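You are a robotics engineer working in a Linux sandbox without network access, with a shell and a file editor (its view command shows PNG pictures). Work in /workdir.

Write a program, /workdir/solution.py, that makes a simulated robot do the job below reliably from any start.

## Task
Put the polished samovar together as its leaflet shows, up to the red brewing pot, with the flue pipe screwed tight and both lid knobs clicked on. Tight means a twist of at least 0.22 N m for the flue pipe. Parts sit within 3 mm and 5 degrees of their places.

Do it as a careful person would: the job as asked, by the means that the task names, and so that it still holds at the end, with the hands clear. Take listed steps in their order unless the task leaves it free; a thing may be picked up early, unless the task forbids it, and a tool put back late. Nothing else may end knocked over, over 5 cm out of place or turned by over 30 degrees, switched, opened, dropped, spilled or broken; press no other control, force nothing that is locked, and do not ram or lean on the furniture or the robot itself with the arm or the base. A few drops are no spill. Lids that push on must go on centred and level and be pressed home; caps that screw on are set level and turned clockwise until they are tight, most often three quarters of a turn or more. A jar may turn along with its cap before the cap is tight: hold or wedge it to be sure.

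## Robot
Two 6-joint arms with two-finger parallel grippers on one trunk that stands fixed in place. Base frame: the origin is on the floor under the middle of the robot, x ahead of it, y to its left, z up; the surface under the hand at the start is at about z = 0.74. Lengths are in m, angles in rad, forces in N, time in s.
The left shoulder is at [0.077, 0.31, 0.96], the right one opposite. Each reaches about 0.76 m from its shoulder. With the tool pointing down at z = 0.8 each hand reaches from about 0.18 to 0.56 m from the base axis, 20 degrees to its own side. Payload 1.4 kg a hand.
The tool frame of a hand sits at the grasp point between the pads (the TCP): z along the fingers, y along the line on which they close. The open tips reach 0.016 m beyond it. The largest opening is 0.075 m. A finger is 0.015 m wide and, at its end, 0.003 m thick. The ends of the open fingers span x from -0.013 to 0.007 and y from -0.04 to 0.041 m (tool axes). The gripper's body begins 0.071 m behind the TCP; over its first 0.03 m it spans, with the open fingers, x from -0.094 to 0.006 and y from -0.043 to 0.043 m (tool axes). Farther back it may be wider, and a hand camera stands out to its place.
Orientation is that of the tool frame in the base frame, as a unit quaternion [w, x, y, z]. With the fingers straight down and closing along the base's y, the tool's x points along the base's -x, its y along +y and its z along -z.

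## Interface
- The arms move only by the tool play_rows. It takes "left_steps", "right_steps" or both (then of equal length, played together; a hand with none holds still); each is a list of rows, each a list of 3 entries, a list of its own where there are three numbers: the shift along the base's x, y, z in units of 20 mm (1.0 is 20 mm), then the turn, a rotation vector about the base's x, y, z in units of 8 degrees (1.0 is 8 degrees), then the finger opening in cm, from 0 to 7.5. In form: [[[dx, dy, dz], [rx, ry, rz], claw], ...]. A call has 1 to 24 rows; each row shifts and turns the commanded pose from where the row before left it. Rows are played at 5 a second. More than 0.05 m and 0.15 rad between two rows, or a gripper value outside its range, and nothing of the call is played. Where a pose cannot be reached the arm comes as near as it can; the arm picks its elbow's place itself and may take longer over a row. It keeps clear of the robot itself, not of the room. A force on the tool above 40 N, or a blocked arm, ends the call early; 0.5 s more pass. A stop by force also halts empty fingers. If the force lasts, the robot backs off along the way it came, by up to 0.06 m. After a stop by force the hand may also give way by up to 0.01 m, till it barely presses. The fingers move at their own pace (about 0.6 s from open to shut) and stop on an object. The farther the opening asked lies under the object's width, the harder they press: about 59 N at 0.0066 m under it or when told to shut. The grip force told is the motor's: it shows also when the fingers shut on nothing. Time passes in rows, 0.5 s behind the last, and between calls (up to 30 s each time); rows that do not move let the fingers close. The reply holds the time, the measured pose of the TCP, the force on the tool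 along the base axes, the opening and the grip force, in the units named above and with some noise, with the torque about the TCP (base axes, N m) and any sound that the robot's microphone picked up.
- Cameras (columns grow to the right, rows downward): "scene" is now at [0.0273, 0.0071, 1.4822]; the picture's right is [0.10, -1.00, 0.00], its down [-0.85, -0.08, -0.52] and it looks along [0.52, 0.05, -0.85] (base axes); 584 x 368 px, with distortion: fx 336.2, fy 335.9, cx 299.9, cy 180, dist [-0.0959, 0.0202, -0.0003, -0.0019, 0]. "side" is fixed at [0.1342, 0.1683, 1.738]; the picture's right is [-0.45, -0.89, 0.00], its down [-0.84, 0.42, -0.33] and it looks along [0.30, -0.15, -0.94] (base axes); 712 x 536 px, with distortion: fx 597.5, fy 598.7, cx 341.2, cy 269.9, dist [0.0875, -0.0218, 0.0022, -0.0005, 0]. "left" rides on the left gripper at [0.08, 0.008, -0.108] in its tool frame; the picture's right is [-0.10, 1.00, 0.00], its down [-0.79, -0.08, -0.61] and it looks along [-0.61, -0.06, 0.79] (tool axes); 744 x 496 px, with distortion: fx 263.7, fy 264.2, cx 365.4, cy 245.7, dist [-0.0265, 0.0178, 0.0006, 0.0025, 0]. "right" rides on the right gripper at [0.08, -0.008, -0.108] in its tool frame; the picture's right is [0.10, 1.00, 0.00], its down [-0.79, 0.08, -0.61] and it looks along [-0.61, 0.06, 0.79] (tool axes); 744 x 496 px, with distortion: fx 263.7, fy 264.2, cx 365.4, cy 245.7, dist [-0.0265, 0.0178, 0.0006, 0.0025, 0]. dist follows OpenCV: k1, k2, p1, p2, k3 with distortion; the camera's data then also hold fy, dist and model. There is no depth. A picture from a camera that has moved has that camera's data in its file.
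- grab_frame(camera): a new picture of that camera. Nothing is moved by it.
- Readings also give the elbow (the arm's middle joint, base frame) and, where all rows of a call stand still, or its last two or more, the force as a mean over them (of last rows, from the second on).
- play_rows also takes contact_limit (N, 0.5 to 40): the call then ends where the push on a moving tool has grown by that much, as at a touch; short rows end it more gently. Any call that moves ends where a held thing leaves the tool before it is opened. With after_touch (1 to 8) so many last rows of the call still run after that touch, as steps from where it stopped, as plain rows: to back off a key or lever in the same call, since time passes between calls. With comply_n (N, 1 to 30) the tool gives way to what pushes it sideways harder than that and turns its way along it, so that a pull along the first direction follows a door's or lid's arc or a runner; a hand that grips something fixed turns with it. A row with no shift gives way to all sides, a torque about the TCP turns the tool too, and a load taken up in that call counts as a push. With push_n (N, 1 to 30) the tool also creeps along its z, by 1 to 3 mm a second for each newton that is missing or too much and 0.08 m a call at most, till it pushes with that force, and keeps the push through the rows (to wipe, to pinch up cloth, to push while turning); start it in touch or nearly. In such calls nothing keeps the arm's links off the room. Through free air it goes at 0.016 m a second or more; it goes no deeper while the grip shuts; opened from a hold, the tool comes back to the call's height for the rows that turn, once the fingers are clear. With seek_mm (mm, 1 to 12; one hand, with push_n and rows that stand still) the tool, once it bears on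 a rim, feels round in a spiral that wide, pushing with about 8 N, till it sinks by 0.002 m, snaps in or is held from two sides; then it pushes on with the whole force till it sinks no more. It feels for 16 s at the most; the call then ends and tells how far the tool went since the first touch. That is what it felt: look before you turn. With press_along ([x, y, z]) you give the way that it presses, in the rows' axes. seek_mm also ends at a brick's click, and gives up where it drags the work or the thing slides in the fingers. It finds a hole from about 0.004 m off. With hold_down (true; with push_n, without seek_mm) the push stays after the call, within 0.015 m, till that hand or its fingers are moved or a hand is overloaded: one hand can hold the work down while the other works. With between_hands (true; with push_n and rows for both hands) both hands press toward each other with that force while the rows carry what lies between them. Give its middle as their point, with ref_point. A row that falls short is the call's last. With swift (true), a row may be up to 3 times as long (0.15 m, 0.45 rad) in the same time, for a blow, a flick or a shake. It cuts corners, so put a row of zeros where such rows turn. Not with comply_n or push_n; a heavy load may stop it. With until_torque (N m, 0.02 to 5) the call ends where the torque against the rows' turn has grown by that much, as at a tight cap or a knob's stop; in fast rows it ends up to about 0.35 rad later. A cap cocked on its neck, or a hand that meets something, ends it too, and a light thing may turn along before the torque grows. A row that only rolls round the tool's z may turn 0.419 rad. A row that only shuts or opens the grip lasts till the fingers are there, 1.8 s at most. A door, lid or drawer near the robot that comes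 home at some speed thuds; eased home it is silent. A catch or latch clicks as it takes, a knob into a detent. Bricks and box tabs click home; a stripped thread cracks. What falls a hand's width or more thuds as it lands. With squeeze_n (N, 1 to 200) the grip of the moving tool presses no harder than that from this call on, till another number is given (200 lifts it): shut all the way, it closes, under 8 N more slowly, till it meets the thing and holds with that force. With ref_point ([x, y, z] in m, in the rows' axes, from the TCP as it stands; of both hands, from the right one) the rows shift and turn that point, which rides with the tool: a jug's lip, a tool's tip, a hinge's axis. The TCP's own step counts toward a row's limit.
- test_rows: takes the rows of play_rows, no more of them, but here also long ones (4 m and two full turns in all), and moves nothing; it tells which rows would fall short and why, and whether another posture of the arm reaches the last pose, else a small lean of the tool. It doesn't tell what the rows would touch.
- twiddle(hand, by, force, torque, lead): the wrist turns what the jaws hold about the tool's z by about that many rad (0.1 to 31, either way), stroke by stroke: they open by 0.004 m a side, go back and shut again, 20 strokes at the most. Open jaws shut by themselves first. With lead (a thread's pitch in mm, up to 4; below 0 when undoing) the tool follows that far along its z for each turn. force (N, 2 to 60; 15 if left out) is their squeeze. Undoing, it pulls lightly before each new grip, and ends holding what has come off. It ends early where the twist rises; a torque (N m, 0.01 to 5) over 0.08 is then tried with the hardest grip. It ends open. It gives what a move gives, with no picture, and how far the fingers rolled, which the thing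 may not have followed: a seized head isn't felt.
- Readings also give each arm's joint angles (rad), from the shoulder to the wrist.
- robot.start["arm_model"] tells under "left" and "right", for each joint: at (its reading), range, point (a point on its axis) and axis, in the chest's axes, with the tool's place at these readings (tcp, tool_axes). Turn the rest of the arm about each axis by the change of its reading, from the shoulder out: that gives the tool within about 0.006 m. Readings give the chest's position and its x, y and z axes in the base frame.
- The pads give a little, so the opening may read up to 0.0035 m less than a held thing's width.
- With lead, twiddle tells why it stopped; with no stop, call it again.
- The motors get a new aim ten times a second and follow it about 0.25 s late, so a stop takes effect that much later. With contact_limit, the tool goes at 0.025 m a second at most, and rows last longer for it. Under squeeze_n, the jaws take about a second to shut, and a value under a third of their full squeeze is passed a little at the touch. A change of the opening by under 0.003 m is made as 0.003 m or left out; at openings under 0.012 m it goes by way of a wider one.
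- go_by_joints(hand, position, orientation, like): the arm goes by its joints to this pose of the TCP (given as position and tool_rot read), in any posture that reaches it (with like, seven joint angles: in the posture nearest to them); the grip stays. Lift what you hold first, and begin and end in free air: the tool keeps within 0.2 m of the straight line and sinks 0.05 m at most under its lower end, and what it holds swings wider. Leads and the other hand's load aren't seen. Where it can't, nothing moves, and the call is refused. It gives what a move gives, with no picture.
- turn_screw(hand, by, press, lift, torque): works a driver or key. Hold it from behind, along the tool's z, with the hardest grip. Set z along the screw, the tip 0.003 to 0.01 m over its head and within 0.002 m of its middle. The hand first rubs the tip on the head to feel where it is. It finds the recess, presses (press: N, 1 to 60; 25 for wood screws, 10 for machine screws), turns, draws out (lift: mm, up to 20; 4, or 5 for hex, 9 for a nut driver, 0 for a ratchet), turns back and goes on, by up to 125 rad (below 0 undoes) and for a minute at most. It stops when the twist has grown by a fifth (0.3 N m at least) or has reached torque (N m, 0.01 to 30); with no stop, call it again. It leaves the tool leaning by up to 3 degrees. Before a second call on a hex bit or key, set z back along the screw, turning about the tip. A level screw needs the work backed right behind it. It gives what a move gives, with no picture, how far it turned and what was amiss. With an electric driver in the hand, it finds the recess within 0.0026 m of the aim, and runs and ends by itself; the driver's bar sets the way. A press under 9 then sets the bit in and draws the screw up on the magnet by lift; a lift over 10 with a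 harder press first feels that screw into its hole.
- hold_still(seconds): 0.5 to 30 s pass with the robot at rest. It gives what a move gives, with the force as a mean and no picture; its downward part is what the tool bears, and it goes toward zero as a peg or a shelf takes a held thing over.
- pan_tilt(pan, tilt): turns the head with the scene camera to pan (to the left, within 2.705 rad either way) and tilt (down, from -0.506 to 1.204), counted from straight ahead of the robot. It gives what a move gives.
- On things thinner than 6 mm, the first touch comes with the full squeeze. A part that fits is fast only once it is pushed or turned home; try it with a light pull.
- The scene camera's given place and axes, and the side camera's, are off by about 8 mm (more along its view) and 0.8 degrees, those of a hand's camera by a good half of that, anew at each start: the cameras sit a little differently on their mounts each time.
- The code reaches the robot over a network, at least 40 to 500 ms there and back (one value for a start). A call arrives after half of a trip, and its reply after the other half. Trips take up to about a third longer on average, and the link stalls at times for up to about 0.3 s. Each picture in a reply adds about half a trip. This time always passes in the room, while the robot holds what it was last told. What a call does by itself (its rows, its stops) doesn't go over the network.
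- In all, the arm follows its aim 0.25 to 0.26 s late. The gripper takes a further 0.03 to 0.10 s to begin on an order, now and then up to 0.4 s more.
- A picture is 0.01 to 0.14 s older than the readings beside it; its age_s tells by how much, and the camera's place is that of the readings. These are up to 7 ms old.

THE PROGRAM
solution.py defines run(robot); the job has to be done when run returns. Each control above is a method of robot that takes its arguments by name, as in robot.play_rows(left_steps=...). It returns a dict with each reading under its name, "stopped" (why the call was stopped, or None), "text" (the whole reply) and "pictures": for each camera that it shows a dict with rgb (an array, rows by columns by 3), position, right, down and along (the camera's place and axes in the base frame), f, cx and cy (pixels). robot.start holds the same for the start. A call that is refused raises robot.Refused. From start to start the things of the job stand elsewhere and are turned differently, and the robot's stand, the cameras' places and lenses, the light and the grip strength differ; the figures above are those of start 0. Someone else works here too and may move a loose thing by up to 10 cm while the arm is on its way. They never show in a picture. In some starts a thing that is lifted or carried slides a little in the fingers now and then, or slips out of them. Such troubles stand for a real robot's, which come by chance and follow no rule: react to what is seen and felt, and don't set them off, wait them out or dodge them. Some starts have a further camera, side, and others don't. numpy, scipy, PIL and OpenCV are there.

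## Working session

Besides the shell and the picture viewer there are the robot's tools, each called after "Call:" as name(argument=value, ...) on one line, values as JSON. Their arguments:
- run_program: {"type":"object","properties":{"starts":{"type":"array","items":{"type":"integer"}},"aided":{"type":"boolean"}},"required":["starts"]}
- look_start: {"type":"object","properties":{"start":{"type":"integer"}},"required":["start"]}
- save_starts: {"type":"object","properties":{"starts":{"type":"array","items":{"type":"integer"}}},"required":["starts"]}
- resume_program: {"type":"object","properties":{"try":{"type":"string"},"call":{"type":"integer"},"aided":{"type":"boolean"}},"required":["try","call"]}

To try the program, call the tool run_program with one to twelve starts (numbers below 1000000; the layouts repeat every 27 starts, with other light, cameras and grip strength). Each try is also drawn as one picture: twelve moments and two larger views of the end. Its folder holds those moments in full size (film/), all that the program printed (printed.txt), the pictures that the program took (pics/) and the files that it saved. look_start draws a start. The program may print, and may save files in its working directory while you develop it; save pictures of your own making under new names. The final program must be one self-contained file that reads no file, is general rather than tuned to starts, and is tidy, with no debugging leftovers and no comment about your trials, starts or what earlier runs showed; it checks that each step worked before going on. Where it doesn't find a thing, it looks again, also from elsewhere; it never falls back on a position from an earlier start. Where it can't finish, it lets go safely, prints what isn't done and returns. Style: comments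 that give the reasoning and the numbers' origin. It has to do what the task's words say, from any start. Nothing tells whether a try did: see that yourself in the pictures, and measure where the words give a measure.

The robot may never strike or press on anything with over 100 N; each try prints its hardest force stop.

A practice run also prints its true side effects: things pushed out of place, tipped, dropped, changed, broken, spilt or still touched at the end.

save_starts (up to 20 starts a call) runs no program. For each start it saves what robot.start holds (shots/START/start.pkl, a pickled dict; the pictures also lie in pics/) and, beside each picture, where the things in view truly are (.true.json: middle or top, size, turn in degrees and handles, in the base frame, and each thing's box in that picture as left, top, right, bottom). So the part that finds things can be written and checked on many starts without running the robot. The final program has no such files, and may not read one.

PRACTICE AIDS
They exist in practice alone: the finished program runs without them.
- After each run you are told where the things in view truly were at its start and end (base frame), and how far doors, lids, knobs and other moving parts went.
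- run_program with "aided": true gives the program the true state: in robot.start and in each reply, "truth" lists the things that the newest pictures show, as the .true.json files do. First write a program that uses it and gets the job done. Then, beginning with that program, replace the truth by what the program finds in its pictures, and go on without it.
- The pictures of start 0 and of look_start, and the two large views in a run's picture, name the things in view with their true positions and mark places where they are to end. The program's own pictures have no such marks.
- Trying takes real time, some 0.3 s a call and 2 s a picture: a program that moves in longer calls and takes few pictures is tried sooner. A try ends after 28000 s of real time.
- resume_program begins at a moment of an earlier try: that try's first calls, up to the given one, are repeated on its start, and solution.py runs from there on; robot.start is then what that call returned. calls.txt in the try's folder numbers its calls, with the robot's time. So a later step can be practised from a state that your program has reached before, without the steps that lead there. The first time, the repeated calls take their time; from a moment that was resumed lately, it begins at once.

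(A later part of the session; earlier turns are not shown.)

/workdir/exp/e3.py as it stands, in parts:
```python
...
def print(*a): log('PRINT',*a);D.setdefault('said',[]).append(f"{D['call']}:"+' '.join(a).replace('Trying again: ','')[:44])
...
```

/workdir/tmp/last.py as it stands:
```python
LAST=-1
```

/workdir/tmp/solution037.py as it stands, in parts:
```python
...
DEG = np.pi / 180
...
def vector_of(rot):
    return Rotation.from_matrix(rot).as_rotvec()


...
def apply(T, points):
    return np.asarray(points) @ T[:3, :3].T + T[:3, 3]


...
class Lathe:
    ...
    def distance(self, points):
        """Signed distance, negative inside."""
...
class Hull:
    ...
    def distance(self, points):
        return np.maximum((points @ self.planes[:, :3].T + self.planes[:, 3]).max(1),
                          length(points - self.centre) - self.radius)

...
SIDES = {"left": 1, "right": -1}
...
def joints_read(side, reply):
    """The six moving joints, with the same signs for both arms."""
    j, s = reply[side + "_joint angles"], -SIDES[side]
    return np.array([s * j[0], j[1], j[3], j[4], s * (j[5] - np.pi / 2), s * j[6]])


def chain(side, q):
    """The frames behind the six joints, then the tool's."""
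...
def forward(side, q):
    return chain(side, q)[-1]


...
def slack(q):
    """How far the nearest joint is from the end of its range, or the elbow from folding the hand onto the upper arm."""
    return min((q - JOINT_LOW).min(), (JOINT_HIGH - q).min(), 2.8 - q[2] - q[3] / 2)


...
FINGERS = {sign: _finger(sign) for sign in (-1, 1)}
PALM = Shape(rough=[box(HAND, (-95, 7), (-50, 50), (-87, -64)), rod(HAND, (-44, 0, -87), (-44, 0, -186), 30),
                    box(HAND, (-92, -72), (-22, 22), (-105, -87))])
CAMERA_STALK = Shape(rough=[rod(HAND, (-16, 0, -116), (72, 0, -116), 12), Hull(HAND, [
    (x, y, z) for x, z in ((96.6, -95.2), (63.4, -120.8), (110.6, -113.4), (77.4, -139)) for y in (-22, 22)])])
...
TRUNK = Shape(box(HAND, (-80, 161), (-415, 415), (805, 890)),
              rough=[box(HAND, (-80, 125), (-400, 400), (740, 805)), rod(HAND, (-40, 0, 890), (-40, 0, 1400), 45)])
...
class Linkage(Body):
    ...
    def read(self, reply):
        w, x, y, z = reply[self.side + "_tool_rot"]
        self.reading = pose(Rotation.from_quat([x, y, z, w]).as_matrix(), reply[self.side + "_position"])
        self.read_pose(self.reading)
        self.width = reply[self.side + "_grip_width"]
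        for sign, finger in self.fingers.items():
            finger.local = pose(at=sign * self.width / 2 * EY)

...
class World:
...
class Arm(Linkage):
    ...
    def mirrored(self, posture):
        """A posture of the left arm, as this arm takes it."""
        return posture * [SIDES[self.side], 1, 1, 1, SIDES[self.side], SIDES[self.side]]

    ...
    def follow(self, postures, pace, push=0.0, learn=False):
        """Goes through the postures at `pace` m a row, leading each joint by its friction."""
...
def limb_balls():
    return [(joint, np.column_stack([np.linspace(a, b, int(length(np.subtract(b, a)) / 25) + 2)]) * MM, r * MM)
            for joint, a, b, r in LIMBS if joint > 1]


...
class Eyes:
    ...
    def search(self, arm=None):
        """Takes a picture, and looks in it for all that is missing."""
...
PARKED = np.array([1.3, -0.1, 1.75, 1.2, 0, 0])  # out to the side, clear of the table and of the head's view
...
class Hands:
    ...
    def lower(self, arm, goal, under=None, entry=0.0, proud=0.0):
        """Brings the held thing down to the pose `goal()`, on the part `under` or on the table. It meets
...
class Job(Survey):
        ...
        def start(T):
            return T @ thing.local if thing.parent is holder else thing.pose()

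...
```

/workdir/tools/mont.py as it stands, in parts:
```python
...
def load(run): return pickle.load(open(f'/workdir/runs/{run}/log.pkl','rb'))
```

```bash
cd /workdir && cat exp/dev.py exp/e3.py && cat tools/mk.py && ls runs/045_start138 | head -20
```

```text
# ---- development hooks ----
import pickle,time,sys,os,json
np.set_printoptions(precision=1,suppress=True,linewidth=200)
U=spread(1,1);LOG=open('log.txt','w');D=dict(pic=0,call=0,t=0,truth={},robot=None);SNAPS=open('snaps.pkl','wb')
_print=print
def log(*a,raw=0):
    if not raw: flush()
    _print(f"[{D['call']} {D['t']:.0f}s]",*a,file=LOG,flush=True)
KIND={'samovar foot':'foot','vent ring':'ring','samovar urn':'urn','flue pipe':'pipe','samovar lid':'lid','lid knob':'knob','samovar crown':'crown','red brewing pot':'pot','brewing pot lid':'cap','tap key':'key','samovar handle':'handle','polishing holder':'holder'}
def true_pose(t):
    k=KIND[t['name']];R=rot_z(t['yaw']*DEG);c=np.array(t['centre'])
    if k=='handle': return pose(R@rot_x(np.pi/2),c)
    if k=='pipe':
        if t['tilt']<80: return None
        R=R@rot_y(np.pi/2);return pose(R,c-R@[0,0,.068])
    if t['tilt']>1: return None
    c=c-R@{'urn':[0,-.027,0],'pot':[.002,0,0],'holder':[.068,0,0]}.get(k,[0,0,0]);c[2]=t['foot_top_z'][0]
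    return pose(R,c)
SHORT={id(globals()[k.upper()].shape):k for k in [*KIND.values(),'leaflet']}
def nm(t): return SHORT.get(id(t.shape),'f') if t else '-'
class Spy:
    def __init__(s,robot): s.r=robot;s.start=robot.start;s.Refused=robot.Refused;D['robot']=s
    def __getattr__(s,n):
        def f(**kw):
            if n!='grab_frame': flush()
            r=getattr(s.r,n)(**kw);D['call']+=1;D['t']=r.get('t',D['t']);D['last']=r
            if r.get('pictures'): D['pic']+=1;D['data']=list(r['pictures'].values())[0];D['truth']=[u for u in D['truth'] if u['name'] not in [v['name'] for v in r.get('truth',[])]]+r.get('truth',[])
            if n=='hold_still': log('HOLD')
            if r.get('stopped'): log('STOPPED',r['stopped'])
            for l in r.get('text','').split('\n'):
                if l and not l.startswith(('left_','right_','t:','chest','head pan')) and (k:=''.join(c for c in l if not c.isdigit())) not in D.setdefault('common',set()):
                    log('TEXT',l[:400],raw=1)
                    if not any(x in l for x in ('heard','short','command')): D['common'].add(k)
            return r
        return f
def hook(cls,name,after=None,before=None):
    f=getattr(cls,name)
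    def g(*a,**k):
        if before: before(*a,**k)
        r=f(*a,**k)
        if after: after(r,*a,**k)
        return r
    setattr(cls,name,g)
def true_of(t):
    c=[u for u in D['truth'] if KIND.get(u['name'])==nm(t)]
    return min(c,key=lambda u:length(u['centre']-t.middle())) if c else None
PEND=[];FITLOG=[]
def flush():
    for n,c,p in PEND:
        w=p.camera.world;a=p.camera.parent;arm=isinstance(a,Linkage)
        pickle.dump(dict(pic=n,call=c,side=a.side if arm else 'scene',cam=p.camera.pose(),tool=a.pose() if arm else None,width=a.width if arm else 0,things=[(nm(t),t.pose(),None,nm(t.parent) if isinstance(t.parent,Thing) else 'arm' if t.parent else None) for t in w.things if t.found],truth=D['truth']),SNAPS);SNAPS.flush()
    if PEND: log('look',''.join(getattr(p.camera.parent,'side','s')[0] for n,c,p in PEND),' '.join(FITLOG),raw=1)
    PEND.clear();FITLOG.clear()
hook(Eyes,'picture',lambda p,*a:PEND.append((D['pic'],D['call'],p)),lambda *a:FITLOG and flush())
hook(World,'sight',lambda q,w,ps,b,*g:q is not None and not g and nm(b)!='f' and FITLOG.append(f'{nm(b)[:4]}{q*100:.0f}'))
def tr(u): return f"true {np.array(u['centre'][:2])*1e3} {np.array(u['foot_top_z'])*1e3} t{u['tilt']} y{u['yaw']}" if u else ''
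_track=Eyes.track
def track(e,ps,seen,moved):
    T0=moved.local;q=_track(e,ps,seen,moved);T=seen.pose();d=change_between(T0,moved.local)
    FITLOG.append(f"| {nm(seen)} q{(q or 0)*100:.0f} d{length(d[:3])*1e3:.1f},{length(d[3:])/DEG:.1f} {T[:3,3]*1e3} t{angle_between(T[:3,2],EZ)/DEG:.1f} {tr(true_of(seen))}");return q
Eyes.track=track
hook(Poll,'count',lambda r,p,*a,**k:FITLOG.append(f"| TURN {nm(t:=p.thing)} {'' if r else 'NOFIT '}lead {p.lead:.1f} yaw {bearing(t.pose()[:,2*(t.kind.fold==TURNS)])/DEG:.0f} t{angle_between(t.pose()[:3,2],EZ)/DEG:.0f} {tr(true_of(t))}"))
hook(Search,'find',lambda r,s,t:FITLOG.append(f"| FIND {nm(t)} {t.middle()*1e3 if t.found else 'NO'}"))
def after_glide(r,a,T,*x,**k):
    spot=a.held.local[:,3] if a.held else [0,0,0,1]
    log('  glide',a.side[0],'err',((a.pose()-T)@spot)[:3]*1e3,'z %.1f'%((a.pose()@spot)[2]*1e3),a.reply[a.side+'_force'],a.reply[a.side+'_moment'][2] if 'push' in k else 'L' if 'learn' in k else '','dw %.1f'%((a.width-a.grip.width)*1e3) if a.held and abs(a.width-a.grip.width+.001)>.002 else '')
hook(Arm,'glide',after_glide)
hook(Arm,'set_opening',lambda r,a,*x,**k:log('  opening %.1f width %.1f'%(a.opening*1e3,a.width*1e3),a.reply[a.side+'_gripper_force']))
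hook(Space,'way_to',lambda r,s,g:log('  way',s.arm.side[0],r and len(r),g))
import io
def _named():
    N={}
    for k,v in globals().items():
        if isinstance(v,Kind): N.update({k:v,k+'s':v.shape},**{f'{k}{i}':g for i,g in enumerate(v.grips)})
    return dict(N,pe=PIPE_END,f1=FINGERS[1],f2=FINGERS[-1],robot=D['robot'],**{f'seat{i}':s for i,s in enumerate(SEATS)})
def save_state(h,name):
    ids={id(v):k for k,v in _named().items()};P=pickle.Pickler(f:=open(f'state_{name}.pkl','wb'));P.persistent_id=lambda o:ids.get(id(o)) or ('class'+o.__name__ if isinstance(o,type) and globals().get(o.__name__) is o else None)
    R=[a.reply for a in h.arms]
    for a in h.arms: a.reply=None
    P.dump((h,D['call']));f.close()
    for a,r in zip(h.arms,R): a.reply=r
    log('=== STATE',name,'cpu %.0f'%time.process_time())
def load_state(f):
    N=_named();P=pickle.Unpickler(open(f,'rb'));P.persistent_load=lambda k:globals()[k[5:]] if k.startswith('class') else N[k];h,D['call']=P.load();return h
RESUME=None
LAST=99
def log_move(s,t,m): log('MOVE',nm(t),m.arm.side,'cost %.1f'%m.cost,'tilt %.0f'%(angle_between(m.tool[:3,2],-EZ)/DEG),'w %.0f'%(m.grip.width*1e3),'from',t.middle()[:2]*1e3,'to',m.goal[:3,3]*1e3);D.setdefault('moves',[]).append(f'{nm(t)}:{m.arm.side[0]}{m.cost:.0f}')
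hook(Hands,'pick',before=log_move);hook(Hands,'grasp',before=lambda s,t,m:t.kind is HOLDER and log_move(s,t,m))
hook(Search,'room_heading',lambda r,s,a:log('HEADING %.1f leaflet %.1f'%(r/DEG,a/DEG)));hook(Survey,'find_all',lambda r,h,*a:log('TRUNK',change_between(pose(),h.world.trunk.pose())/U))
hook(Arm,'bear_down',lambda r,a,p:log('  bear',p,'z %.1f'%(a.held.pose()[2,3]*1e3),a.reply[a.side+'_force']))
hook(Job,'nearest_fit',lambda T,h,t,seat:log('SITS',nm(t),change_between(T,t.pose())/U))
_vp=viewpoint
def viewpoint(arms,thing,T,slant,unlike=(),*a,**k):
    t0=time.process_time();arm,tool=_vp(arms,thing,T,slant,unlike,*a,**k);m=apply(T,thing.shape.centre)
    if arm: v=(tool@arm.mount)[:3,3]-m;log('VIEW',nm(thing),arm.side,'d %.2f el %.0f'%(length(v),90-angle_between(v,EZ)/DEG),'apart',[round(angle_between(v,p-m)/DEG) for p in unlike],'cpu %.1f'%(time.process_time()-t0))
    else: log('VIEW',nm(thing),'NONE cpu %.1f'%(time.process_time()-t0))
    return arm,tool
def print(*a): log('PRINT',*a);D.setdefault('said',[]).append(f"{D['call']}:"+' '.join(a).replace('Trying again: ','')[:44])
def verdict(robot):
    robot.grab_frame(camera='scene');T={}
    for u in D['truth']: T.setdefault(KIND.get(u['name']),[]).append(u)
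    if 'urn' not in T: return ''
    u=T['urn'][0];R=rot_z(u['yaw']*DEG);o=np.array(T['foot'][0]['centre']);o[2]=0;out='';worst=0
    for k,at,fold in[('ring',(0,0,782),0),('urn',(0,-28.7,843),1),('pipe',(0,0,866),0),('key',(0,-86,841),2),('handle',(81,0,877),0),('handle',(-81,0,877),0),('lid',(0,0,906),2),('knob',(44,0,916),0),('knob',(-44,0,916),0),('crown',(0,0,933),0),('pot',(0,0,970),1),('cap',(0,0,1006),0),('foot',(0,0,776),6)]:
        e,v=min(((R.T@(v['centre']-o)*1e3-at,v) for v in T[k]),key=lambda x:length(x[0]));a=wrap(v['yaw']-u['yaw'],360/fold) if fold else 0
        log('END',k,e,'yaw %.0f tilt'%a,v['tilt']);worst=max(worst,length(e))
        if length(e)>2.5 or abs(a)>3.5 or v['tilt']>3 and k!='handle': out+=f' {k}:{length(e):.1f}mm,{a:.0f}d,t{v["tilt"]}'
    return 'OK %.1f'%worst if not out else 'CHECK'+out[:150]
_persist=Job.persist
def persist(h,seat=None):
    i=SEATS.index(seat)+1 if seat else 0
    if i>LAST or i<D.get('first',0): return
    save_state(h,f'{i}{SHORT[id(seat.kind.shape)] if seat else "foot"}');_persist(h,seat)
Job.persist=persist
hook(Job,'place_foot',before=lambda h:h.site is None and save_state(h,'0surveyed'))
_run=run
def run(robot):
    robot=Spy(robot)
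    try:
        if RESUME:
            import re;h=load_state(RESUME);Job.__init__=lambda s,r:s.__dict__.update(h.__dict__);D['first']=int(re.search(r'state_(\d+)',RESUME)[1])
            for a in h.arms: a.reply=robot.start
        _run(robot);v=verdict(robot);log('VERDICT',v,D.get('said'));_print(v,'cpu %.0f'%time.process_time(),D.get('said',[])[:6])
    except Exception:
        import traceback;log(traceback.format_exc());_print(traceback.format_exc()[-500:])
_persist2=Job.persist
def persist(h,seat=None):
    try: _persist2(h,seat)
    except Exception:
        import traceback;log(traceback.format_exc());raise
Job.persist=persist
import sys,glob,json
# usage: mk.py [extra files...]
src=''
for f in sorted(glob.glob('/workdir/src/*.py')):
    if f.endswith('e_picture.py') and not glob.glob('/workdir/src/d_shapes.py'):
        m=open('/workdir/exp/models.py').read().split('\n');m[2]='PV='+open('/workdir/exp/params.json').read();src+='\n'.join(m)+'\nSHAPES={k:build(k) for k in KIND.values()}\n'
    src+=open(f).read()
for f in sys.argv[1:]: src+=open(f).read()+'\n'
open('/workdir/solution.py','w').write(src.rstrip()+'\n')
calls.txt
film
film.png
pics
printed.txt
solution.py
```

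```bash
cd /workdir && cp solution.py tmp/keep_solution.py && cat > solution.py <<'EOF'
import numpy as np
def run(robot):
    print(robot.start.get("text"))
    for name,d in [("up5",(0,0,5)),("up20",(0,0,20)),("up60",(0,0,60)),("x20",(20,0,0)),("x-10",(-10,0,0)),("y-20",(0,-20,0)),("y20",(0,20,0)),("down10",(0,0,-10)),("x30up60",(30,0,60))]:
        try:
            r=robot.test_rows(right_steps=[[[v/20 for v in d],[0,0,0],0]])
            print(name,[l for l in r["text"].split("\n") if not l.startswith(("left_","right_","t:","chest","head"))])
        except robot.Refused as e:
            print(name,"REFUSED",e)
EOF
```

```text
(no output)
```

Call:
resume_program(try="045_start138", call=294)

```text
start 138: the program ran to its end; ended at 527 s after 9 calls; force stops 0; side effects: sv flue is still touched; picture: runs/046_start138/film.png
truly, at the start (base frame, m): samovar foot middle [0.481, 0.178, 0.776], turned 138.0 degrees; vent ring middle [0.337, 0.138, 0.752], turned 67.0 degrees; samovar urn middle [0.371, 0.367, 0.796], turned -13.0 degrees; tap key middle [0.385, 0.067, 0.767], turned -4.0 degrees; samovar handle middle [0.684, 0.186, 0.757], turned -40.0 degrees; samovar handle middle [0.729, 0.147, 0.757], turned -40.0 degrees; samovar lid middle [0.599, 0.081, 0.753], turned -50.0 degrees; samovar crown middle [0.447, 0.023, 0.754], turned -45.0 degrees; red brewing pot middle [0.566, -0.116, 0.769], turned -24.0 degrees; brewing pot lid middle [0.685, 0.007, 0.754], turned 112.0 degrees; flue pipe middle [0.221, 0.24, 0.757], turned -71.0 degrees; lid knob middle [0.542, 0.321, 0.749], turned -94.0 degrees; lid knob middle [0.527, 0.429, 0.749], turned 122.0 degrees
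truly, at the end (base frame, m): samovar foot middle [0.373, 0.112, 0.776], turned 119.0 degrees; vent ring middle [0.373, 0.112, 0.782], turned 67.0 degrees; samovar urn middle [0.347, 0.127, 0.843], turned -121.0 degrees; tap key middle [0.428, 0.286, 0.767], turned 0.0 degrees; samovar handle middle [0.684, 0.186, 0.757], turned -40.0 degrees; samovar handle middle [0.729, 0.147, 0.757], turned -40.0 degrees; samovar lid middle [0.599, 0.081, 0.753], turned -50.0 degrees; samovar crown middle [0.368, 0.545, 0.754], turned 16.0 degrees; red brewing pot middle [0.566, -0.116, 0.769], turned -24.0 degrees; brewing pot lid middle [0.685, 0.007, 0.754], turned 112.0 degrees; flue pipe middle [0.322, 0.232, 0.756], turned 120.0 degrees; lid knob middle [0.542, 0.321, 0.749], turned -94.0 degrees; lid knob middle [0.527, 0.429, 0.749], turned 122.0 degrees; polishing holder middle [0.683, 0.186, 0.753], turned -40.0 degrees; samovar leaflet middle [0.76, 0.376, 0.873], turned -46.0 degrees; paddle beater middle [0.216, 0.64, 0.809], turned -45.0 degrees
t: 524.2
left_position: [0.428, 0.3672, 0.8398]
left_tool_rot: [-0.125, 0.053, 0.99, -0.042]
left_force: [-3.9, 0.1, 0.0]
left_moment: [0.01, -0.03, 0.0]
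left_grip_width: 0.0297
left_gripper_force: 0.0
left_joint angles: [-0.162, 0.929, 0.0, 1.11, 1.365, 1.541, -0.272]
left_elbow: [0.2881, 0.3369, 1.1181]
right_position: [0.3082, 0.2456, 0.7788]
right_tool_rot: [0.417, -0.268, 0.868, 0.019]
right_force: [-1.8, -4.8, 2.0]
right_moment: [0.13, -0.23, 0.0]
right_grip_width: 0.0333
right_gripper_force: 49.1
right_joint angles: [1.288, 1.176, 0.0, 0.962, 0.403, 2.231, 0.476]
right_elbow: [0.1338, -0.0468, 1.0621]
right hand out of reach, approached as far as the arm can: row 7 (row 7: the arm would meet the robot's body; short by 0.003 m and 0.017 rad)
right joints allow a turn about the tool's z of: [0.0, -0.873]
chest position: [0.0, 0.0, 0.96]
chest axes: [[1.0, 0.0, 0.0], [0.0, 1.0, 0.0], [0.0, 0.0, 1.0]]
head pan, tilt: [0.079, 0.951]
up5 ["right hand would fall short: row 1 (row 1: the arm would meet the robot's body; short by 0.005 m and 0.0 rad; no clear posture reaches the last pose from here; it does with the tool turned by [0.14, 0.14, 0.175] rad about the base axes)"]
up20 ["right hand would fall short: row 1 (row 1: the arm would meet the robot's body; short by 0.02 m and 0.0 rad; no clear posture reaches the last pose from here; it does with the tool turned by [0.14, 0.14, 0.175] rad about the base axes)"]
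up60 ["right hand would fall short: row 1 (row 1: the arm would meet the robot's body; short by 0.06 m and 0.0 rad; no clear posture reaches the last pose from here; it does with the tool turned by [0.14, 0.14, 0.175] rad about the base axes)"]
x20 ['every row is in reach']
x-10 ["right hand would fall short: row 1 (row 1: the arm would meet the robot's body; short by 0.01 m and 0.0 rad; no clear posture reaches the last pose from here; it does with the tool turned by [0.0, 0.244, 0.087] rad about the base axes)"]
y-20 ["right hand would fall short: row 1 (row 1: the arm would meet the robot's body; short by 0.016 m and 0.0 rad; another posture of the arm reaches the last pose)"]
y20 ["right hand would fall short: row 1 (row 1: the arm would meet the robot's body; short by 0.016 m and 0.0 rad; another posture of the arm reaches the last pose)"]
down10 ['every row is in reach']
x30up60 ['every row is in reach']
```

```bash
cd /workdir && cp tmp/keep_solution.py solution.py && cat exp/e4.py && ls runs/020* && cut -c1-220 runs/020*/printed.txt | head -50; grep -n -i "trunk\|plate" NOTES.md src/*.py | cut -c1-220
```

```text
import pickle
def run(robot):
    w=World();arms=[Arm(robot,w,s) for s in SIDES];rng=np.random.default_rng(int(robot.start['left_position'][0]*1e4));out=[]
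    for a in arms: a.follow([a.mirrored(PARKED)],.035)
    for a in arms:
        sp=Space(a,other_arm=False)
        a.follow([a.mirrored(np.array([-.3,.3,1.7,.9,0,0]))],.035);n=0
        while n<160:
            q=a.mirrored(rng.uniform([-1.75,-1.5,.5,-1.5,-.9,-2.05],[1.75,1.62,2.75,1.53,.9,2.05]));T=forward(a.side,q)
            if T[2,3]<.745 or T[2,3]>1.15 or T[2,2]>0 or T[0,3]<.08 or n%4 and sp.gaps(q,.075,.04).min()>.02: continue
            qs=np.linspace(a.command,q,25);Ts=[a.sent]+[forward(a.side,x) for x in qs[1:]]
            rows=[[((B-A)[:3,3]/.02).tolist(),(vector_of(B[:3,:3]@A[:3,:3].T)/(8*DEG)).tolist(),7.5] for A,B in zip(Ts,Ts[1:])]
            try: out.append((a.side,qs,robot.test_rows(**{a.side+'_steps':rows})['text']));n+=1
            except robot.Refused as e: print(e);n+=20
        a.follow([a.mirrored(PARKED)],.035)
    pickle.dump(out,open('tests.pkl','wb'))
runs/020_start1:
calls.txt
film.png
printed.txt
solution.py
tests.pkl

runs/020_start4:
calls.txt
film.png
printed.txt
solution.py
tests.pkl
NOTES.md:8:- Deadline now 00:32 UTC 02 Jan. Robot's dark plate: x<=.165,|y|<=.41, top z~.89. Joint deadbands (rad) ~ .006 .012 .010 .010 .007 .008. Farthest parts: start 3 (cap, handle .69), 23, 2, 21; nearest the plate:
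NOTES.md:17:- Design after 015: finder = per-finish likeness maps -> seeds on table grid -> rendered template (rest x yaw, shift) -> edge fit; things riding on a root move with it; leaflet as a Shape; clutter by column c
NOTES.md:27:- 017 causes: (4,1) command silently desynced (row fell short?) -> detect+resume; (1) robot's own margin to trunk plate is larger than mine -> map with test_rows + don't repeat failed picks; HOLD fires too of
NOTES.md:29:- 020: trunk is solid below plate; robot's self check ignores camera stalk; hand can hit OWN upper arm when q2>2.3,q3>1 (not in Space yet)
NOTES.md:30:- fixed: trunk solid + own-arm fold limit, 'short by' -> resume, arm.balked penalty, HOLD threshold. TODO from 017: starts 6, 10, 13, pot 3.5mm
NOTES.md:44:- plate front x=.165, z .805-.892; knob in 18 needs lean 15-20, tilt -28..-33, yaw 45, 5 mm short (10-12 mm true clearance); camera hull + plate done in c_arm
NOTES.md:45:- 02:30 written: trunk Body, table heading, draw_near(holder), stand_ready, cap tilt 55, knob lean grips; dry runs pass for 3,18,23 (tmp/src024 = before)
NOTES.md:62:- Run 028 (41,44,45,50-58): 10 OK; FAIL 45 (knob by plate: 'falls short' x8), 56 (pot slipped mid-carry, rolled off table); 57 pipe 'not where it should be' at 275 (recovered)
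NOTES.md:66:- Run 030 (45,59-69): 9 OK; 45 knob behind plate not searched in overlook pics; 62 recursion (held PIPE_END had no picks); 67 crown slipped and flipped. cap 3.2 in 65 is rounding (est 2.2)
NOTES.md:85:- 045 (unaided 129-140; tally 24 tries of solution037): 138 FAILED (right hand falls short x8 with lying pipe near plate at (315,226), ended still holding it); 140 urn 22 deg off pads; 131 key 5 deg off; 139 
src/c_arm.py:10:# The first joint is kept to the front, the second off the trunk, and the elbow short of
src/c_arm.py:105:TRUNK = Shape(box(HAND, (-80, 161), (-415, 415), (805, 890)),
src/d_shapes.py:15:    plate = [(0, 9), (56, 9), (60, 10.9), (60, 14.8), (42.2, 19.9), (28.3, 26.7), (29, 28.5), (29, 30), (22, 30),
src/d_shapes.py:18:    return Shape(Lathe(BRASS, plate), *(Lathe(BLACK, pad, 46.2 * rot_z(k * np.pi / 3) @ EX) for k in range(6)))
src/d_shapes.py:59:    plate = [(18.4, 9.3), (49, 4), (49, 0), (53, 0), (53, 6), (60, 6), (60, 8.3), (40, 11.6), (22, 16), (22, 26), (18.4, 26)]
src/d_shapes.py:61:    return Shape(Lathe(BRASS, plate), Lathe(BRASS, pin, (-44, 0, 0)), Lathe(BRASS, pin, (44, 0, 0)))
src/f_world.py:132:        self.trunk = Body(self, None, pose(), spread((8, 8, 1), (0.1, 0.1, 0.7)), TRUNK)
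src/f_world.py:195:        bodies = [first, self.trunk] + [thing for thing in self.things if thing.found]
src/i_space.py:36:        clouds = [apply(arm.world.trunk.pose(), TRUNK.skin), *also]
src/i_space.py:149:    # The robot may refuse to go within 10 mm of its trunk, and it judges that by the motors' readings.
src/i_space.py:150:    by_trunk = TRUNK.distance(apply(forward(space.arm.side, low), PALM.coarse_skin), 20 * MM).min()
src/i_space.py:155:            + 2 * (1 + tool[2, 2]) + 6 * abs(tool[2, 1]) + 12 * ramp(by_trunk, 20 * MM, 0)
src/i_space.py:239:    placed += [(TRUNK, thing.world.trunk.pose()), *blocking]
src/j_a_search.py:102:        promise[(np.abs(GRID) < (0.15, 0.41)).all(-1)] = 0  # under the robot's own plate
src/j_eyes.py:118:            self.world.sight([picture], self.world.trunk)
src/l_survey.py:18:        robot.pan_tilt(pan=0.08, tilt=0.95)  # takes in the table from the trunk to the top of the leaflet
```

```bash
cd /workdir && export OMP_NUM_THREADS=1 && python - <<'EOF'
exec(open('solution.py').read())
j=[1.288, 1.176, 0.0, 0.962, 0.403, 2.231, 0.476]
q=joints_read('right',{'right_joint angles':j})
print(q, slack(q))
fr=chain('right',q)
for k,T in enumerate(fr): print(k,(T[:3,3]*1e3).round())
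T=fr[-1]
print('palm',TRUNK.distance(apply(T,PALM.coarse_skin),0.1).min())
print('stalk',TRUNK.distance(apply(T,CAMERA_STALK.coarse_skin),0.1).min())
for jn,pts,r in limb_balls():
    d=TRUNK.distance(apply(fr[jn],pts),0.2)
    print(jn,r,((d-r)*1e3).round())
print(T.round(3))
EOF
```

```text
[1.288      1.176      0.962      0.403      0.66020367 0.476     ] 0.4440000000000002
0 [  60. -300.  960.]
1 [  66. -281.  960.]
2 [ 134.  -47. 1062.]
3 [200. 183. 981.]
4 [212. 223. 919.]
5 [212. 223. 919.]
6 [308. 246. 779.]
palm 0.019890720272597917
stalk 0.009527159168822213
2 0.05 [ 85.  86.  90.  96. 104.]
2 0.04 [114. 124. 125. 113. 100.  88.  75.  63.  51.]
3 0.048 [51. 36. 21.  5.]
3 0.038 [37. 26. 21.]
[[-0.508 -0.483  0.713  0.308]
 [-0.451  0.855  0.258  0.246]
 [-0.734 -0.191 -0.652  0.779]
 [ 0.     0.     0.     1.   ]]
```

```bash
cd /workdir && cat > exp/e9.py <<'EOF'
import pickle,re
def run(robot):
    w=World();arms=[Arm(robot,w,s) for s in SIDES];out=[]
    for a in arms: a.follow([a.mirrored(PARKED)],.035)
    for a in arms:
        a.follow([a.mirrored(np.array([-.3,.3,1.7,.9,0,0]))],.035)
        for lift in (-.3,.1,.4,.7,1.0,1.2,1.4):
            for elbow,wr in ((.6,.3),(1.0,.4),(1.0,1.2),(1.5,.5),(2.0,.5)):
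                q0=a.mirrored(np.array([-.6,lift,elbow,wr,0,0]));q1=a.mirrored(np.array([-1.75,lift,elbow,wr,0,0]))
                qs=np.vstack([np.linspace(a.command,q0,5),np.linspace(q0,q1,21)[1:]]);Ts=[a.sent]+[forward(a.side,x) for x in qs[1:]]
                rows=[[((B-A)[:3,3]/.02).tolist(),(vector_of(B[:3,:3]@A[:3,:3].T)/(8*DEG)).tolist(),7.5] for A,B in zip(Ts,Ts[1:])]
                try: t=robot.test_rows(**{a.side+'_steps':rows})['text']
                except robot.Refused as e: t=str(e)
                out.append((a.side,qs,t))
        a.follow([a.mirrored(PARKED)],.035)
    pickle.dump(out,open('tests.pkl','wb'))
EOF
python tools/mk.py exp/e9.py
```

```text
(no output)
```

Call:
run_program(starts=[3], aided=true)

```text
start 3: the program ran to its end; ended at 30 s after 76 calls; force stops 0; side effects: none; picture: runs/047_start3/film.png
truly, at the start (base frame, m): samovar foot middle [0.481, 0.178, 0.776], turned 138.0 degrees; vent ring middle [0.337, 0.138, 0.752], turned 67.0 degrees; samovar urn middle [0.371, 0.367, 0.796], turned -13.0 degrees; tap key middle [0.385, 0.067, 0.767], turned -4.0 degrees; samovar handle middle [0.684, 0.186, 0.757], turned -40.0 degrees; samovar handle middle [0.729, 0.147, 0.757], turned -40.0 degrees; samovar lid middle [0.599, 0.082, 0.753], turned -50.0 degrees; samovar crown middle [0.447, 0.023, 0.754], turned -45.0 degrees; red brewing pot middle [0.566, -0.116, 0.769], turned -24.0 degrees; brewing pot lid middle [0.685, 0.007, 0.754], turned 112.0 degrees; flue pipe middle [0.221, 0.24, 0.757], turned -71.0 degrees; lid knob middle [0.542, 0.322, 0.749], turned -94.0 degrees; lid knob middle [0.527, 0.429, 0.749], turned 122.0 degrees
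truly, at the end (base frame, m): samovar foot middle [0.481, 0.178, 0.776], turned 138.0 degrees; vent ring middle [0.337, 0.138, 0.752], turned 67.0 degrees; samovar urn middle [0.371, 0.367, 0.796], turned -13.0 degrees; tap key middle [0.385, 0.067, 0.767], turned -4.0 degrees; samovar handle middle [0.684, 0.186, 0.757], turned -40.0 degrees; samovar handle middle [0.729, 0.147, 0.757], turned -40.0 degrees; samovar lid middle [0.599, 0.082, 0.753], turned -50.0 degrees; samovar crown middle [0.447, 0.023, 0.754], turned -45.0 degrees; red brewing pot middle [0.566, -0.116, 0.769], turned -24.0 degrees; brewing pot lid middle [0.685, 0.007, 0.754], turned 112.0 degrees; flue pipe middle [0.221, 0.24, 0.757], turned -71.0 degrees; lid knob middle [0.542, 0.322, 0.749], turned -94.0 degrees; lid knob middle [0.527, 0.429, 0.749], turned 122.0 degrees; beater holder middle [0.187, 0.668, 0.792], turned -45.0 degrees; large gear middle [-0.028, 0.544, 0.764], turned -45.0 degrees
```

```bash
cd /workdir && cp tmp/keep_solution.py solution.py && export OMP_NUM_THREADS=1 && python - <<'EOF'
exec(open('solution.py').read())
import pickle,re
for side,qs,t in pickle.load(open('runs/047_start3/tests.pkl','rb')):
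    l=[x for x in t.split('\n') if 'short' in x or 'reach' in x or 'more than' in x.lower()]
    m=re.search(r'row (\d+): ([^;]*);',t)
    if not m: print(side[0],qs[-1][1:4],'ok' if 'every row' in t else t[:80]); continue
    k=int(m[1]);q=qs[k];fr=chain(side,q)
    g=min((TRUNK.distance(apply(fr[jn],pts),0.3)-r).min() for jn,pts,r in limb_balls())
    gp=TRUNK.distance(apply(fr[-1],np.vstack([PALM.coarse_skin,FINGERS[1].coarse_skin])),0.3).min()
    print(side[0],qs[-1][1:4],'row',k,'head %.2f'%q[0],m[2][-12:],'limb %.0f palm %.0f'%(g*1e3,gp*1e3),'elbow',(fr[2][:3,3]*1e3).round(),'wrist',(fr[3][:3,3]*1e3).round())
EOF
```

```text
l [-0.3  0.6  0.3] ok
l [-0.3  1.   0.4] row 19 head -1.46 robot's body limb 150 palm 93 elbow [  54.  358. 1212.] wrist [  66.  246. 1438.]
l [-0.3  1.   1.2] ok
l [-0.3  1.5  0.5] row 22 head -1.63 robot's body limb 28 palm -14 elbow [  64.  358. 1212.] wrist [  50.  152. 1357.]
l [-0.3  2.   0.5] row 22 head -1.63 robot's body limb -2 palm -14 elbow [  64.  358. 1212.] wrist [  48.  108. 1240.]
l [0.1 0.6 0.3] row 18 head -1.40 robot's body limb 97 palm 112 elbow [  68.  254. 1223.] wrist [  86.  144. 1449.]
l [0.1 1.  0.4] row 22 head -1.63 robot's body limb -9 palm 6 elbow [  57.  254. 1223.] wrist [  45.   63. 1387.]
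l [0.1 1.  1.2] row 23 head -1.69 robot's body limb -20 palm -26 elbow [  54.  254. 1223.] wrist [  31.   64. 1387.]
l [0.1 1.5 0.5] row 23 head -1.69 robot's body limb -30 palm -1 elbow [  54.  254. 1223.] wrist [  24.    9. 1276.]
l [0.1 2.  0.5] row 23 head -1.69 robot's body limb -30 palm -21 elbow [  54.  254. 1223.] wrist [  25.   14. 1151.]
l [0.4 0.6 0.3] row 20 head -1.52 robot's body limb 22 palm 57 elbow [  66.  177. 1203.] wrist [  75.    4. 1386.]
l [0.4 1.  0.4] row 18 head -1.40 he other arm limb 63 palm 128 elbow [  80.  179. 1203.] wrist [ 118.  -49. 1304.]
l [0.4 1.  1.2] row 24 head -1.75 robot's body limb -40 palm 13 elbow [  38.  179. 1203.] wrist [  -3.  -48. 1304.]
l [0.4 1.5 0.5] row 24 head -1.75 robot's body limb -40 palm 44 elbow [  38.  179. 1203.] wrist [  -7.  -68. 1181.]
l [0.4 2.  0.5] row 13 head -1.12 robot's body limb 72 palm 0 elbow [ 114.  190. 1203.] wrist [2.060e+02 1.000e+00 1.063e+03]
l [0.7 0.6 0.3] row 17 head -1.35 he other arm limb 73 palm 191 elbow [ 102.  115. 1162.] wrist [ 151. -100. 1285.]
l [0.7 1.  0.4] row 19 head -1.46 he other arm limb 40 palm 137 elbow [  81.  111. 1162.] wrist [ 108. -138. 1190.]
l [0.7 1.  1.2] row 24 head -1.75 robot's body limb -39 palm 46 elbow [  26.  113. 1162.] wrist [ -19. -134. 1190.]
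l [0.7 1.5 0.5] row 16 head -1.29 robot's body limb 84 palm -9 elbow [ 113.  117. 1162.] wrist [ 177. -107. 1066.]
l [0.7 2.  0.5] row 12 head -1.06 robot's body limb 20 palm -0 elbow [ 153.  134. 1162.] wrist [231.  -4. 966.]
l [1.  0.6 0.3] row 19 head -1.46 he other arm limb 37 palm 145 elbow [  86.   59. 1103.] wrist [ 113. -186. 1155.]
l [1.  1.  0.4] row 17 head -1.35 robot's body limb 69 palm 1 elbow [ 114.   64. 1103.] wrist [ 168. -178. 1055.]
l [1.  1.  1.2] row 15 head -1.23 robot's body limb 49 palm -3 elbow [ 140.   72. 1103.] wrist [ 223. -162. 1055.]
l [1.  1.5 0.5] row 15 head -1.23 robot's body limb -4 palm 12 elbow [ 140.   72. 1103.] wrist [ 205. -112.  942.]
l [1.  2.  0.5] row 9 head -0.89 robot's body limb 53 palm 44 elbow [ 213.  112. 1103.] wrist [272.  39. 869.]
l [1.2 0.6 0.3] row 19 head -1.46 he other arm limb 37 palm 6 elbow [  89.   36. 1056.] wrist [ 116. -215. 1058.]
l [1.2 1.  0.4] row 16 head -1.29 robot's body limb -4 palm 1 elbow [ 134.   44. 1056.] wrist [ 198. -180.  960.]
l [1.2 1.  1.2] row 14 head -1.17 robot's body limb 39 palm 12 elbow [ 163.   55. 1056.] wrist [ 253. -161.  960.]
l [1.2 1.5 0.5] row 15 head -1.23 robot's body limb -9 palm 10 elbow [ 148.   49. 1056.] wrist [ 201. -101.  860.]
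l [1.2 2.  0.5] row 13 head -1.12 robot's body limb -19 palm 20 elbow [ 177.   61. 1056.] wrist [196.  20. 808.]
l [1.4 0.6 0.3] row 17 head -1.35 robot's body limb -11 palm -14 elbow [ 122.   27. 1005.] wrist [ 177. -215.  957.]
l [1.4 1.  0.4] row 16 head -1.29 robot's body limb -14 palm 10 elbow [ 138.   31. 1005.] wrist [ 196. -171.  865.]
l [1.4 1.  1.2] row 15 head -1.23 robot's body limb 3 palm 14 elbow [ 153.   36. 1005.] wrist [ 223. -162.  865.]
l [1.4 1.5 0.5] row 15 head -1.23 robot's body limb -18 palm 32 elbow [ 153.   36. 1005.] wrist [192. -75. 781.]
l [1.4 2.  0.5] row 13 head -1.12 robot's body limb -15 palm 16 elbow [ 183.   48. 1005.] wrist [181.  52. 753.]
r [-0.3  0.6  0.3] ok
r [-0.3  1.   0.4] row 17 head 1.35 robot's body limb 156 palm 107 elbow [  47. -357. 1212.] wrist [  72. -247. 1438.]
r [-0.3  1.   1.2] ok
r [-0.3  1.5  0.5] row 22 head 1.63 robot's body limb 28 palm -14 elbow [  64. -358. 1212.] wrist [  50. -152. 1357.]
r [-0.3  2.   0.5] row 22 head 1.63 robot's body limb -2 palm -14 elbow [  64. -358. 1212.] wrist [  48. -108. 1240.]
r [0.1 0.6 0.3] row 18 head 1.40 robot's body limb 97 palm 113 elbow [  68. -254. 1223.] wrist [  86. -144. 1449.]
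r [0.1 1.  0.4] row 22 head 1.63 robot's body limb -9 palm 6 elbow [  57. -254. 1223.] wrist [  45.  -63. 1387.]
r [0.1 1.  1.2] row 23 head 1.69 robot's body limb -20 palm -25 elbow [  54. -254. 1223.] wrist [  31.  -64. 1387.]
r [0.1 1.5 0.5] row 23 head 1.69 robot's body limb -30 palm 2 elbow [  54. -254. 1223.] wrist [  24.   -9. 1276.]
r [0.1 2.  0.5] row 23 head 1.69 robot's body limb -30 palm -21 elbow [  54. -254. 1223.] wrist [  25.  -14. 1151.]
r [0.4 0.6 0.3] row 22 head 1.63 robot's body limb -12 palm 26 elbow [  52. -177. 1203.] wrist [  41.   -4. 1386.]
r [0.4 1.  0.4] row 18 head 1.40 he other arm limb 63 palm 132 elbow [  80. -179. 1203.] wrist [ 118.   49. 1304.]
r [0.4 1.  1.2] row 24 head 1.75 robot's body limb -40 palm 11 elbow [  38. -179. 1203.] wrist [  -3.   48. 1304.]
r [0.4 1.5 0.5] row 24 head 1.75 robot's body limb -40 palm 40 elbow [  38. -179. 1203.] wrist [  -7.   68. 1181.]
r [0.4 2.  0.5] row 13 head 1.12 robot's body limb 72 palm 9 elbow [ 114. -190. 1203.] wrist [ 2.060e+02 -1.000e+00  1.063e+03]
r [0.7 0.6 0.3] row 17 head 1.35 he other arm limb 73 palm 194 elbow [ 102. -115. 1162.] wrist [ 151.  100. 1285.]
r [0.7 1.  0.4] row 19 head 1.46 he other arm limb 40 palm 137 elbow [  81. -111. 1162.] wrist [ 108.  138. 1190.]
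r [0.7 1.  1.2] row 24 head 1.75 robot's body limb -39 palm 46 elbow [  26. -113. 1162.] wrist [ -19.  134. 1190.]
r [0.7 1.5 0.5] row 16 head 1.29 robot's body limb 84 palm -1 elbow [ 113. -117. 1162.] wrist [ 177.  107. 1066.]
r [0.7 2.  0.5] row 12 head 1.06 robot's body limb 20 palm -0 elbow [ 153. -134. 1162.] wrist [231.   4. 966.]
r [1.  0.6 0.3] row 19 head 1.46 he other arm limb 37 palm 145 elbow [  86.  -59. 1103.] wrist [ 113.  186. 1155.]
r [1.  1.  0.4] row 17 head 1.35 robot's body limb 69 palm 7 elbow [ 114.  -64. 1103.] wrist [ 168.  178. 1055.]
r [1.  1.  1.2] row 15 head 1.23 robot's body limb 49 palm 8 elbow [ 140.  -72. 1103.] wrist [ 223.  162. 1055.]
r [1.  1.5 0.5] row 15 head 1.23 robot's body limb -4 palm 16 elbow [ 140.  -72. 1103.] wrist [205. 112. 942.]
r [1.  2.  0.5] row 9 head 0.89 robot's body limb 53 palm 47 elbow [ 213. -112. 1103.] wrist [272. -39. 869.]
r [1.2 0.6 0.3] row 19 head 1.46 he other arm limb 37 palm 6 elbow [  89.  -36. 1056.] wrist [ 116.  215. 1058.]
r [1.2 1.  0.4] row 16 head 1.29 robot's body limb -4 palm 3 elbow [ 134.  -44. 1056.] wrist [198. 180. 960.]
r [1.2 1.  1.2] row 14 head 1.17 robot's body limb 39 palm 13 elbow [ 163.  -55. 1056.] wrist [253. 161. 960.]
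r [1.2 1.5 0.5] row 15 head 1.23 robot's body limb -9 palm 10 elbow [ 148.  -49. 1056.] wrist [201. 101. 860.]
r [1.2 2.  0.5] row 13 head 1.12 robot's body limb -19 palm 20 elbow [ 177.  -61. 1056.] wrist [196. -20. 808.]
r [1.4 0.6 0.3] row 17 head 1.35 robot's body limb -11 palm -14 elbow [ 122.  -27. 1005.] wrist [177. 215. 957.]
r [1.4 1.  0.4] row 16 head 1.29 robot's body limb -14 palm 11 elbow [ 138.  -31. 1005.] wrist [196. 171. 865.]
r [1.4 1.  1.2] row 15 head 1.23 robot's body limb 3 palm 14 elbow [ 153.  -36. 1005.] wrist [223. 162. 865.]
r [1.4 1.5 0.5] row 15 head 1.23 robot's body limb -18 palm 33 elbow [ 153.  -36. 1005.] wrist [192.  75. 781.]
r [1.4 2.  0.5] row 13 head 1.12 robot's body limb -15 palm 14 elbow [ 183.  -48. 1005.] wrist [181. -52. 753.]
```

```bash
cd /workdir && export OMP_NUM_THREADS=1 && python - <<'EOF'
exec(open('solution.py').read())
import pickle,re
CAM=CAMERA_STALK.coarse_skin
def gaps(side,q):
    fr=chain(side,q)
    g=min((TRUNK.distance(apply(fr[jn],pts),0.3)-r).min() for jn,pts,r in limb_balls())
    gp=TRUNK.distance(apply(fr[-1],PALM.coarse_skin),0.3).min()
    gf=TRUNK.distance(apply(fr[-1],FINGERS[1].coarse_skin),0.3).min()
    gc=TRUNK.distance(apply(fr[-1],CAM),0.3).min()
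    return np.array([g,gp,gf,gc])*1e3
bad=[];good=[]
for f in ['runs/020_start1','runs/020_start4','runs/047_start3']:
  for side,qs,t in pickle.load(open(f+'/tests.pkl','rb')):
    m=re.search(r'row (\d+): ([^;]*);',t)
    k=int(m[1]) if m else len(qs)
    if m and 'body' in m[2] and forward(side,qs[k])[2,3]<1.1 and slack(qs[k])>0: bad.append((gaps(side,qs[k]),gaps(side,qs[k-1]),qs[k]))
    good+= [gaps(side,q) for q in qs[max(1,k-4):k]]
good=np.array(good)
np.set_printoptions(precision=0,suppress=True,linewidth=200)
print(len(bad),len(good))
for i,n in enumerate(['limb','palm','finger','cam']):
    print(n,'accepted lowest',np.sort(good[:,i])[:14])
print('refused, largest of min(limb,palm,finger):')
for b,p,q in sorted(bad,key=lambda x:-x[0][:3].min())[:22]: print(b,p,q*100)
EOF
```

```text
212 2840
limb accepted lowest [-31. -22. -22. -22. -22. -22. -22. -17. -16. -16. -16. -15. -15. -14.]
palm accepted lowest [-19. -12. -10.  -9.  -8.  -8.  -8.  -7.  -6.  -5.  -5.  -4.  -4.  -3.]
finger accepted lowest [-25. -22. -19. -18. -17. -17. -16. -14. -14. -14. -13. -12. -12. -12.]
cam accepted lowest [-42. -42. -42. -42. -41. -41. -40. -40. -38. -37. -36. -36. -34. -33.]
refused, largest of min(limb,palm,finger):
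[100.  84.  93. -12.] [108.  92. 101.  -3.] [-82. 102. 167. 130. -63. -98.]
[ 98.  80.  86. -10.] [101.  79.  88.  -6.] [142.  42. 239.  35.  44.   9.]
[98. 75. 87. -8.] [108.  82.  92.  -2.] [ -86.   99.  157.  141.  -48. -148.]
[ 59.  68.  85. -19.] [ 65.  77.  95. -11.] [ 81.  25. 233.  43.  53. 101.]
[ 89.  55.  66. -16.] [106.  74.  78.  -3.] [-65.  88. 213.  55. -36. -27.]
[ 55.  62.  93. -14.] [ 67.  68. 104.  -5.] [-107.   47.  200.   37.  -54. -134.]
[ 55.  85. 100. -15.] [ 65.  95. 110.  -5.] [ 89.  49. 215.  10.   4.  91.]
[151.  66.  53.  76.] [151.  65.  57.  77.] [118.  74. 193. 112.  29.  90.]
[ 83.  52.  69. -26.] [ 95.  64.  80. -15.] [ 76.  88. 198.  95.  54.  50.]
[ 49.  68.  93. -22.] [ 56.  83. 107.  -8.] [-92.  37. 223.   6. -14. -91.]
[53. 47. 65. -3.] [67. 59. 76. -3.] [ 89. 100. 200.  50.   0.   0.]
[ 47.  55.  68. -25.] [ 60.  69.  74. -20.] [-144.    1.  183.  115.  -16. -176.]
[53. 44. 44. -7.] [67. 57. 56. -3.] [-89. 100. 200.  50.   0.   0.]
[44. 75. 99. -7.] [ 58.  90. 114.   8.] [-105.   65.  188.   -3.  -16.  -83.]
[41. 67. 92. -2.] [ 45.  72. 104.   3.] [-81.  41. 251.  -8. -65. -20.]
[ 76.  40.  58. -26.] [ 93.  59.  75. -10.] [ 70.  77. 216.  66.  30.  22.]
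[ 70.  39.  61. -40.] [ 75.  54.  76. -31.] [107.  20. 238. -11.  34.  66.]
[ 38.  88. 100. -11.] [ 50. 103. 115.   3.] [ 85.  64. 228. -69. -46.  99.]
[117.  43.  38. -17.] [127.  51.  39.  -6.] [ 30. 103. 206. 111.  52. 110.]
[142.  62.  35.  86.] [149.  72.  42.  86.] [ 27.  88. 203. 114.   2. -91.]
[123.  44.  34.  26.] [132.  54.  32.  30.] [ 51.  99. 189. 117. -25. 108.]
[149.  65.  34. 105.] [151.  72.  35. 103.] [-33.  87. 192. 145.  49. -93.]
```

```bash
cd /workdir && cat runs/045_start139/printed.txt runs/045_start136/printed.txt runs/045_start131/printed.txt; cat tools/last.py; python tools/last.py 45 130 132 131; ls runs/045_start131/film runs/045_start131/pics | head -30
```

```text
Trying again: stopped in row 8 (left hand): the arm was blocked; the commanded pose is now the measured one
Trying again: the lid is not where it was seen
Trying again: the left hand falls short
Trying again: the foot has been moved
"""last.py RUN START...: the last hand pictures of tries (the watcher's and the worker's)."""
import sys,glob,cv2,numpy as np
rows=[]
for s in sys.argv[2:]:
    d=glob.glob(f'/workdir/runs/{int(sys.argv[1]):03d}_start{s}')[0]
    P=sorted(glob.glob(d+'/pics/*.png'),key=lambda f:int(f.split('/')[-1].split('_')[0]))
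    ims=[cv2.imread(f)[::-1,::-1].copy() for f in P[-2:]]
    for im in ims: cv2.putText(im,s,(10,30),0,1,(255,0,255),2)
    rows.append(np.hstack(ims))
cv2.imwrite('/workdir/tmp/a.png',np.vstack(rows))
runs/045_start131/film:
00_0s.png
01_55s.png
02_113s.png
03_150s.png
04_249s.png
05_382s.png
06_579s.png
07_752s.png
08_894s.png
09_1013s.png
10_1172s.png
11_1355s.png

runs/045_start131/pics:
000_left.json
000_left.png
000_right.json
000_right.png
000_scene.json
000_scene.png
000_side.json
000_side.png
005_scene.json
005_scene.png
008_left.json
008_left.png
012_right.json
012_right.png
014_right.json
```

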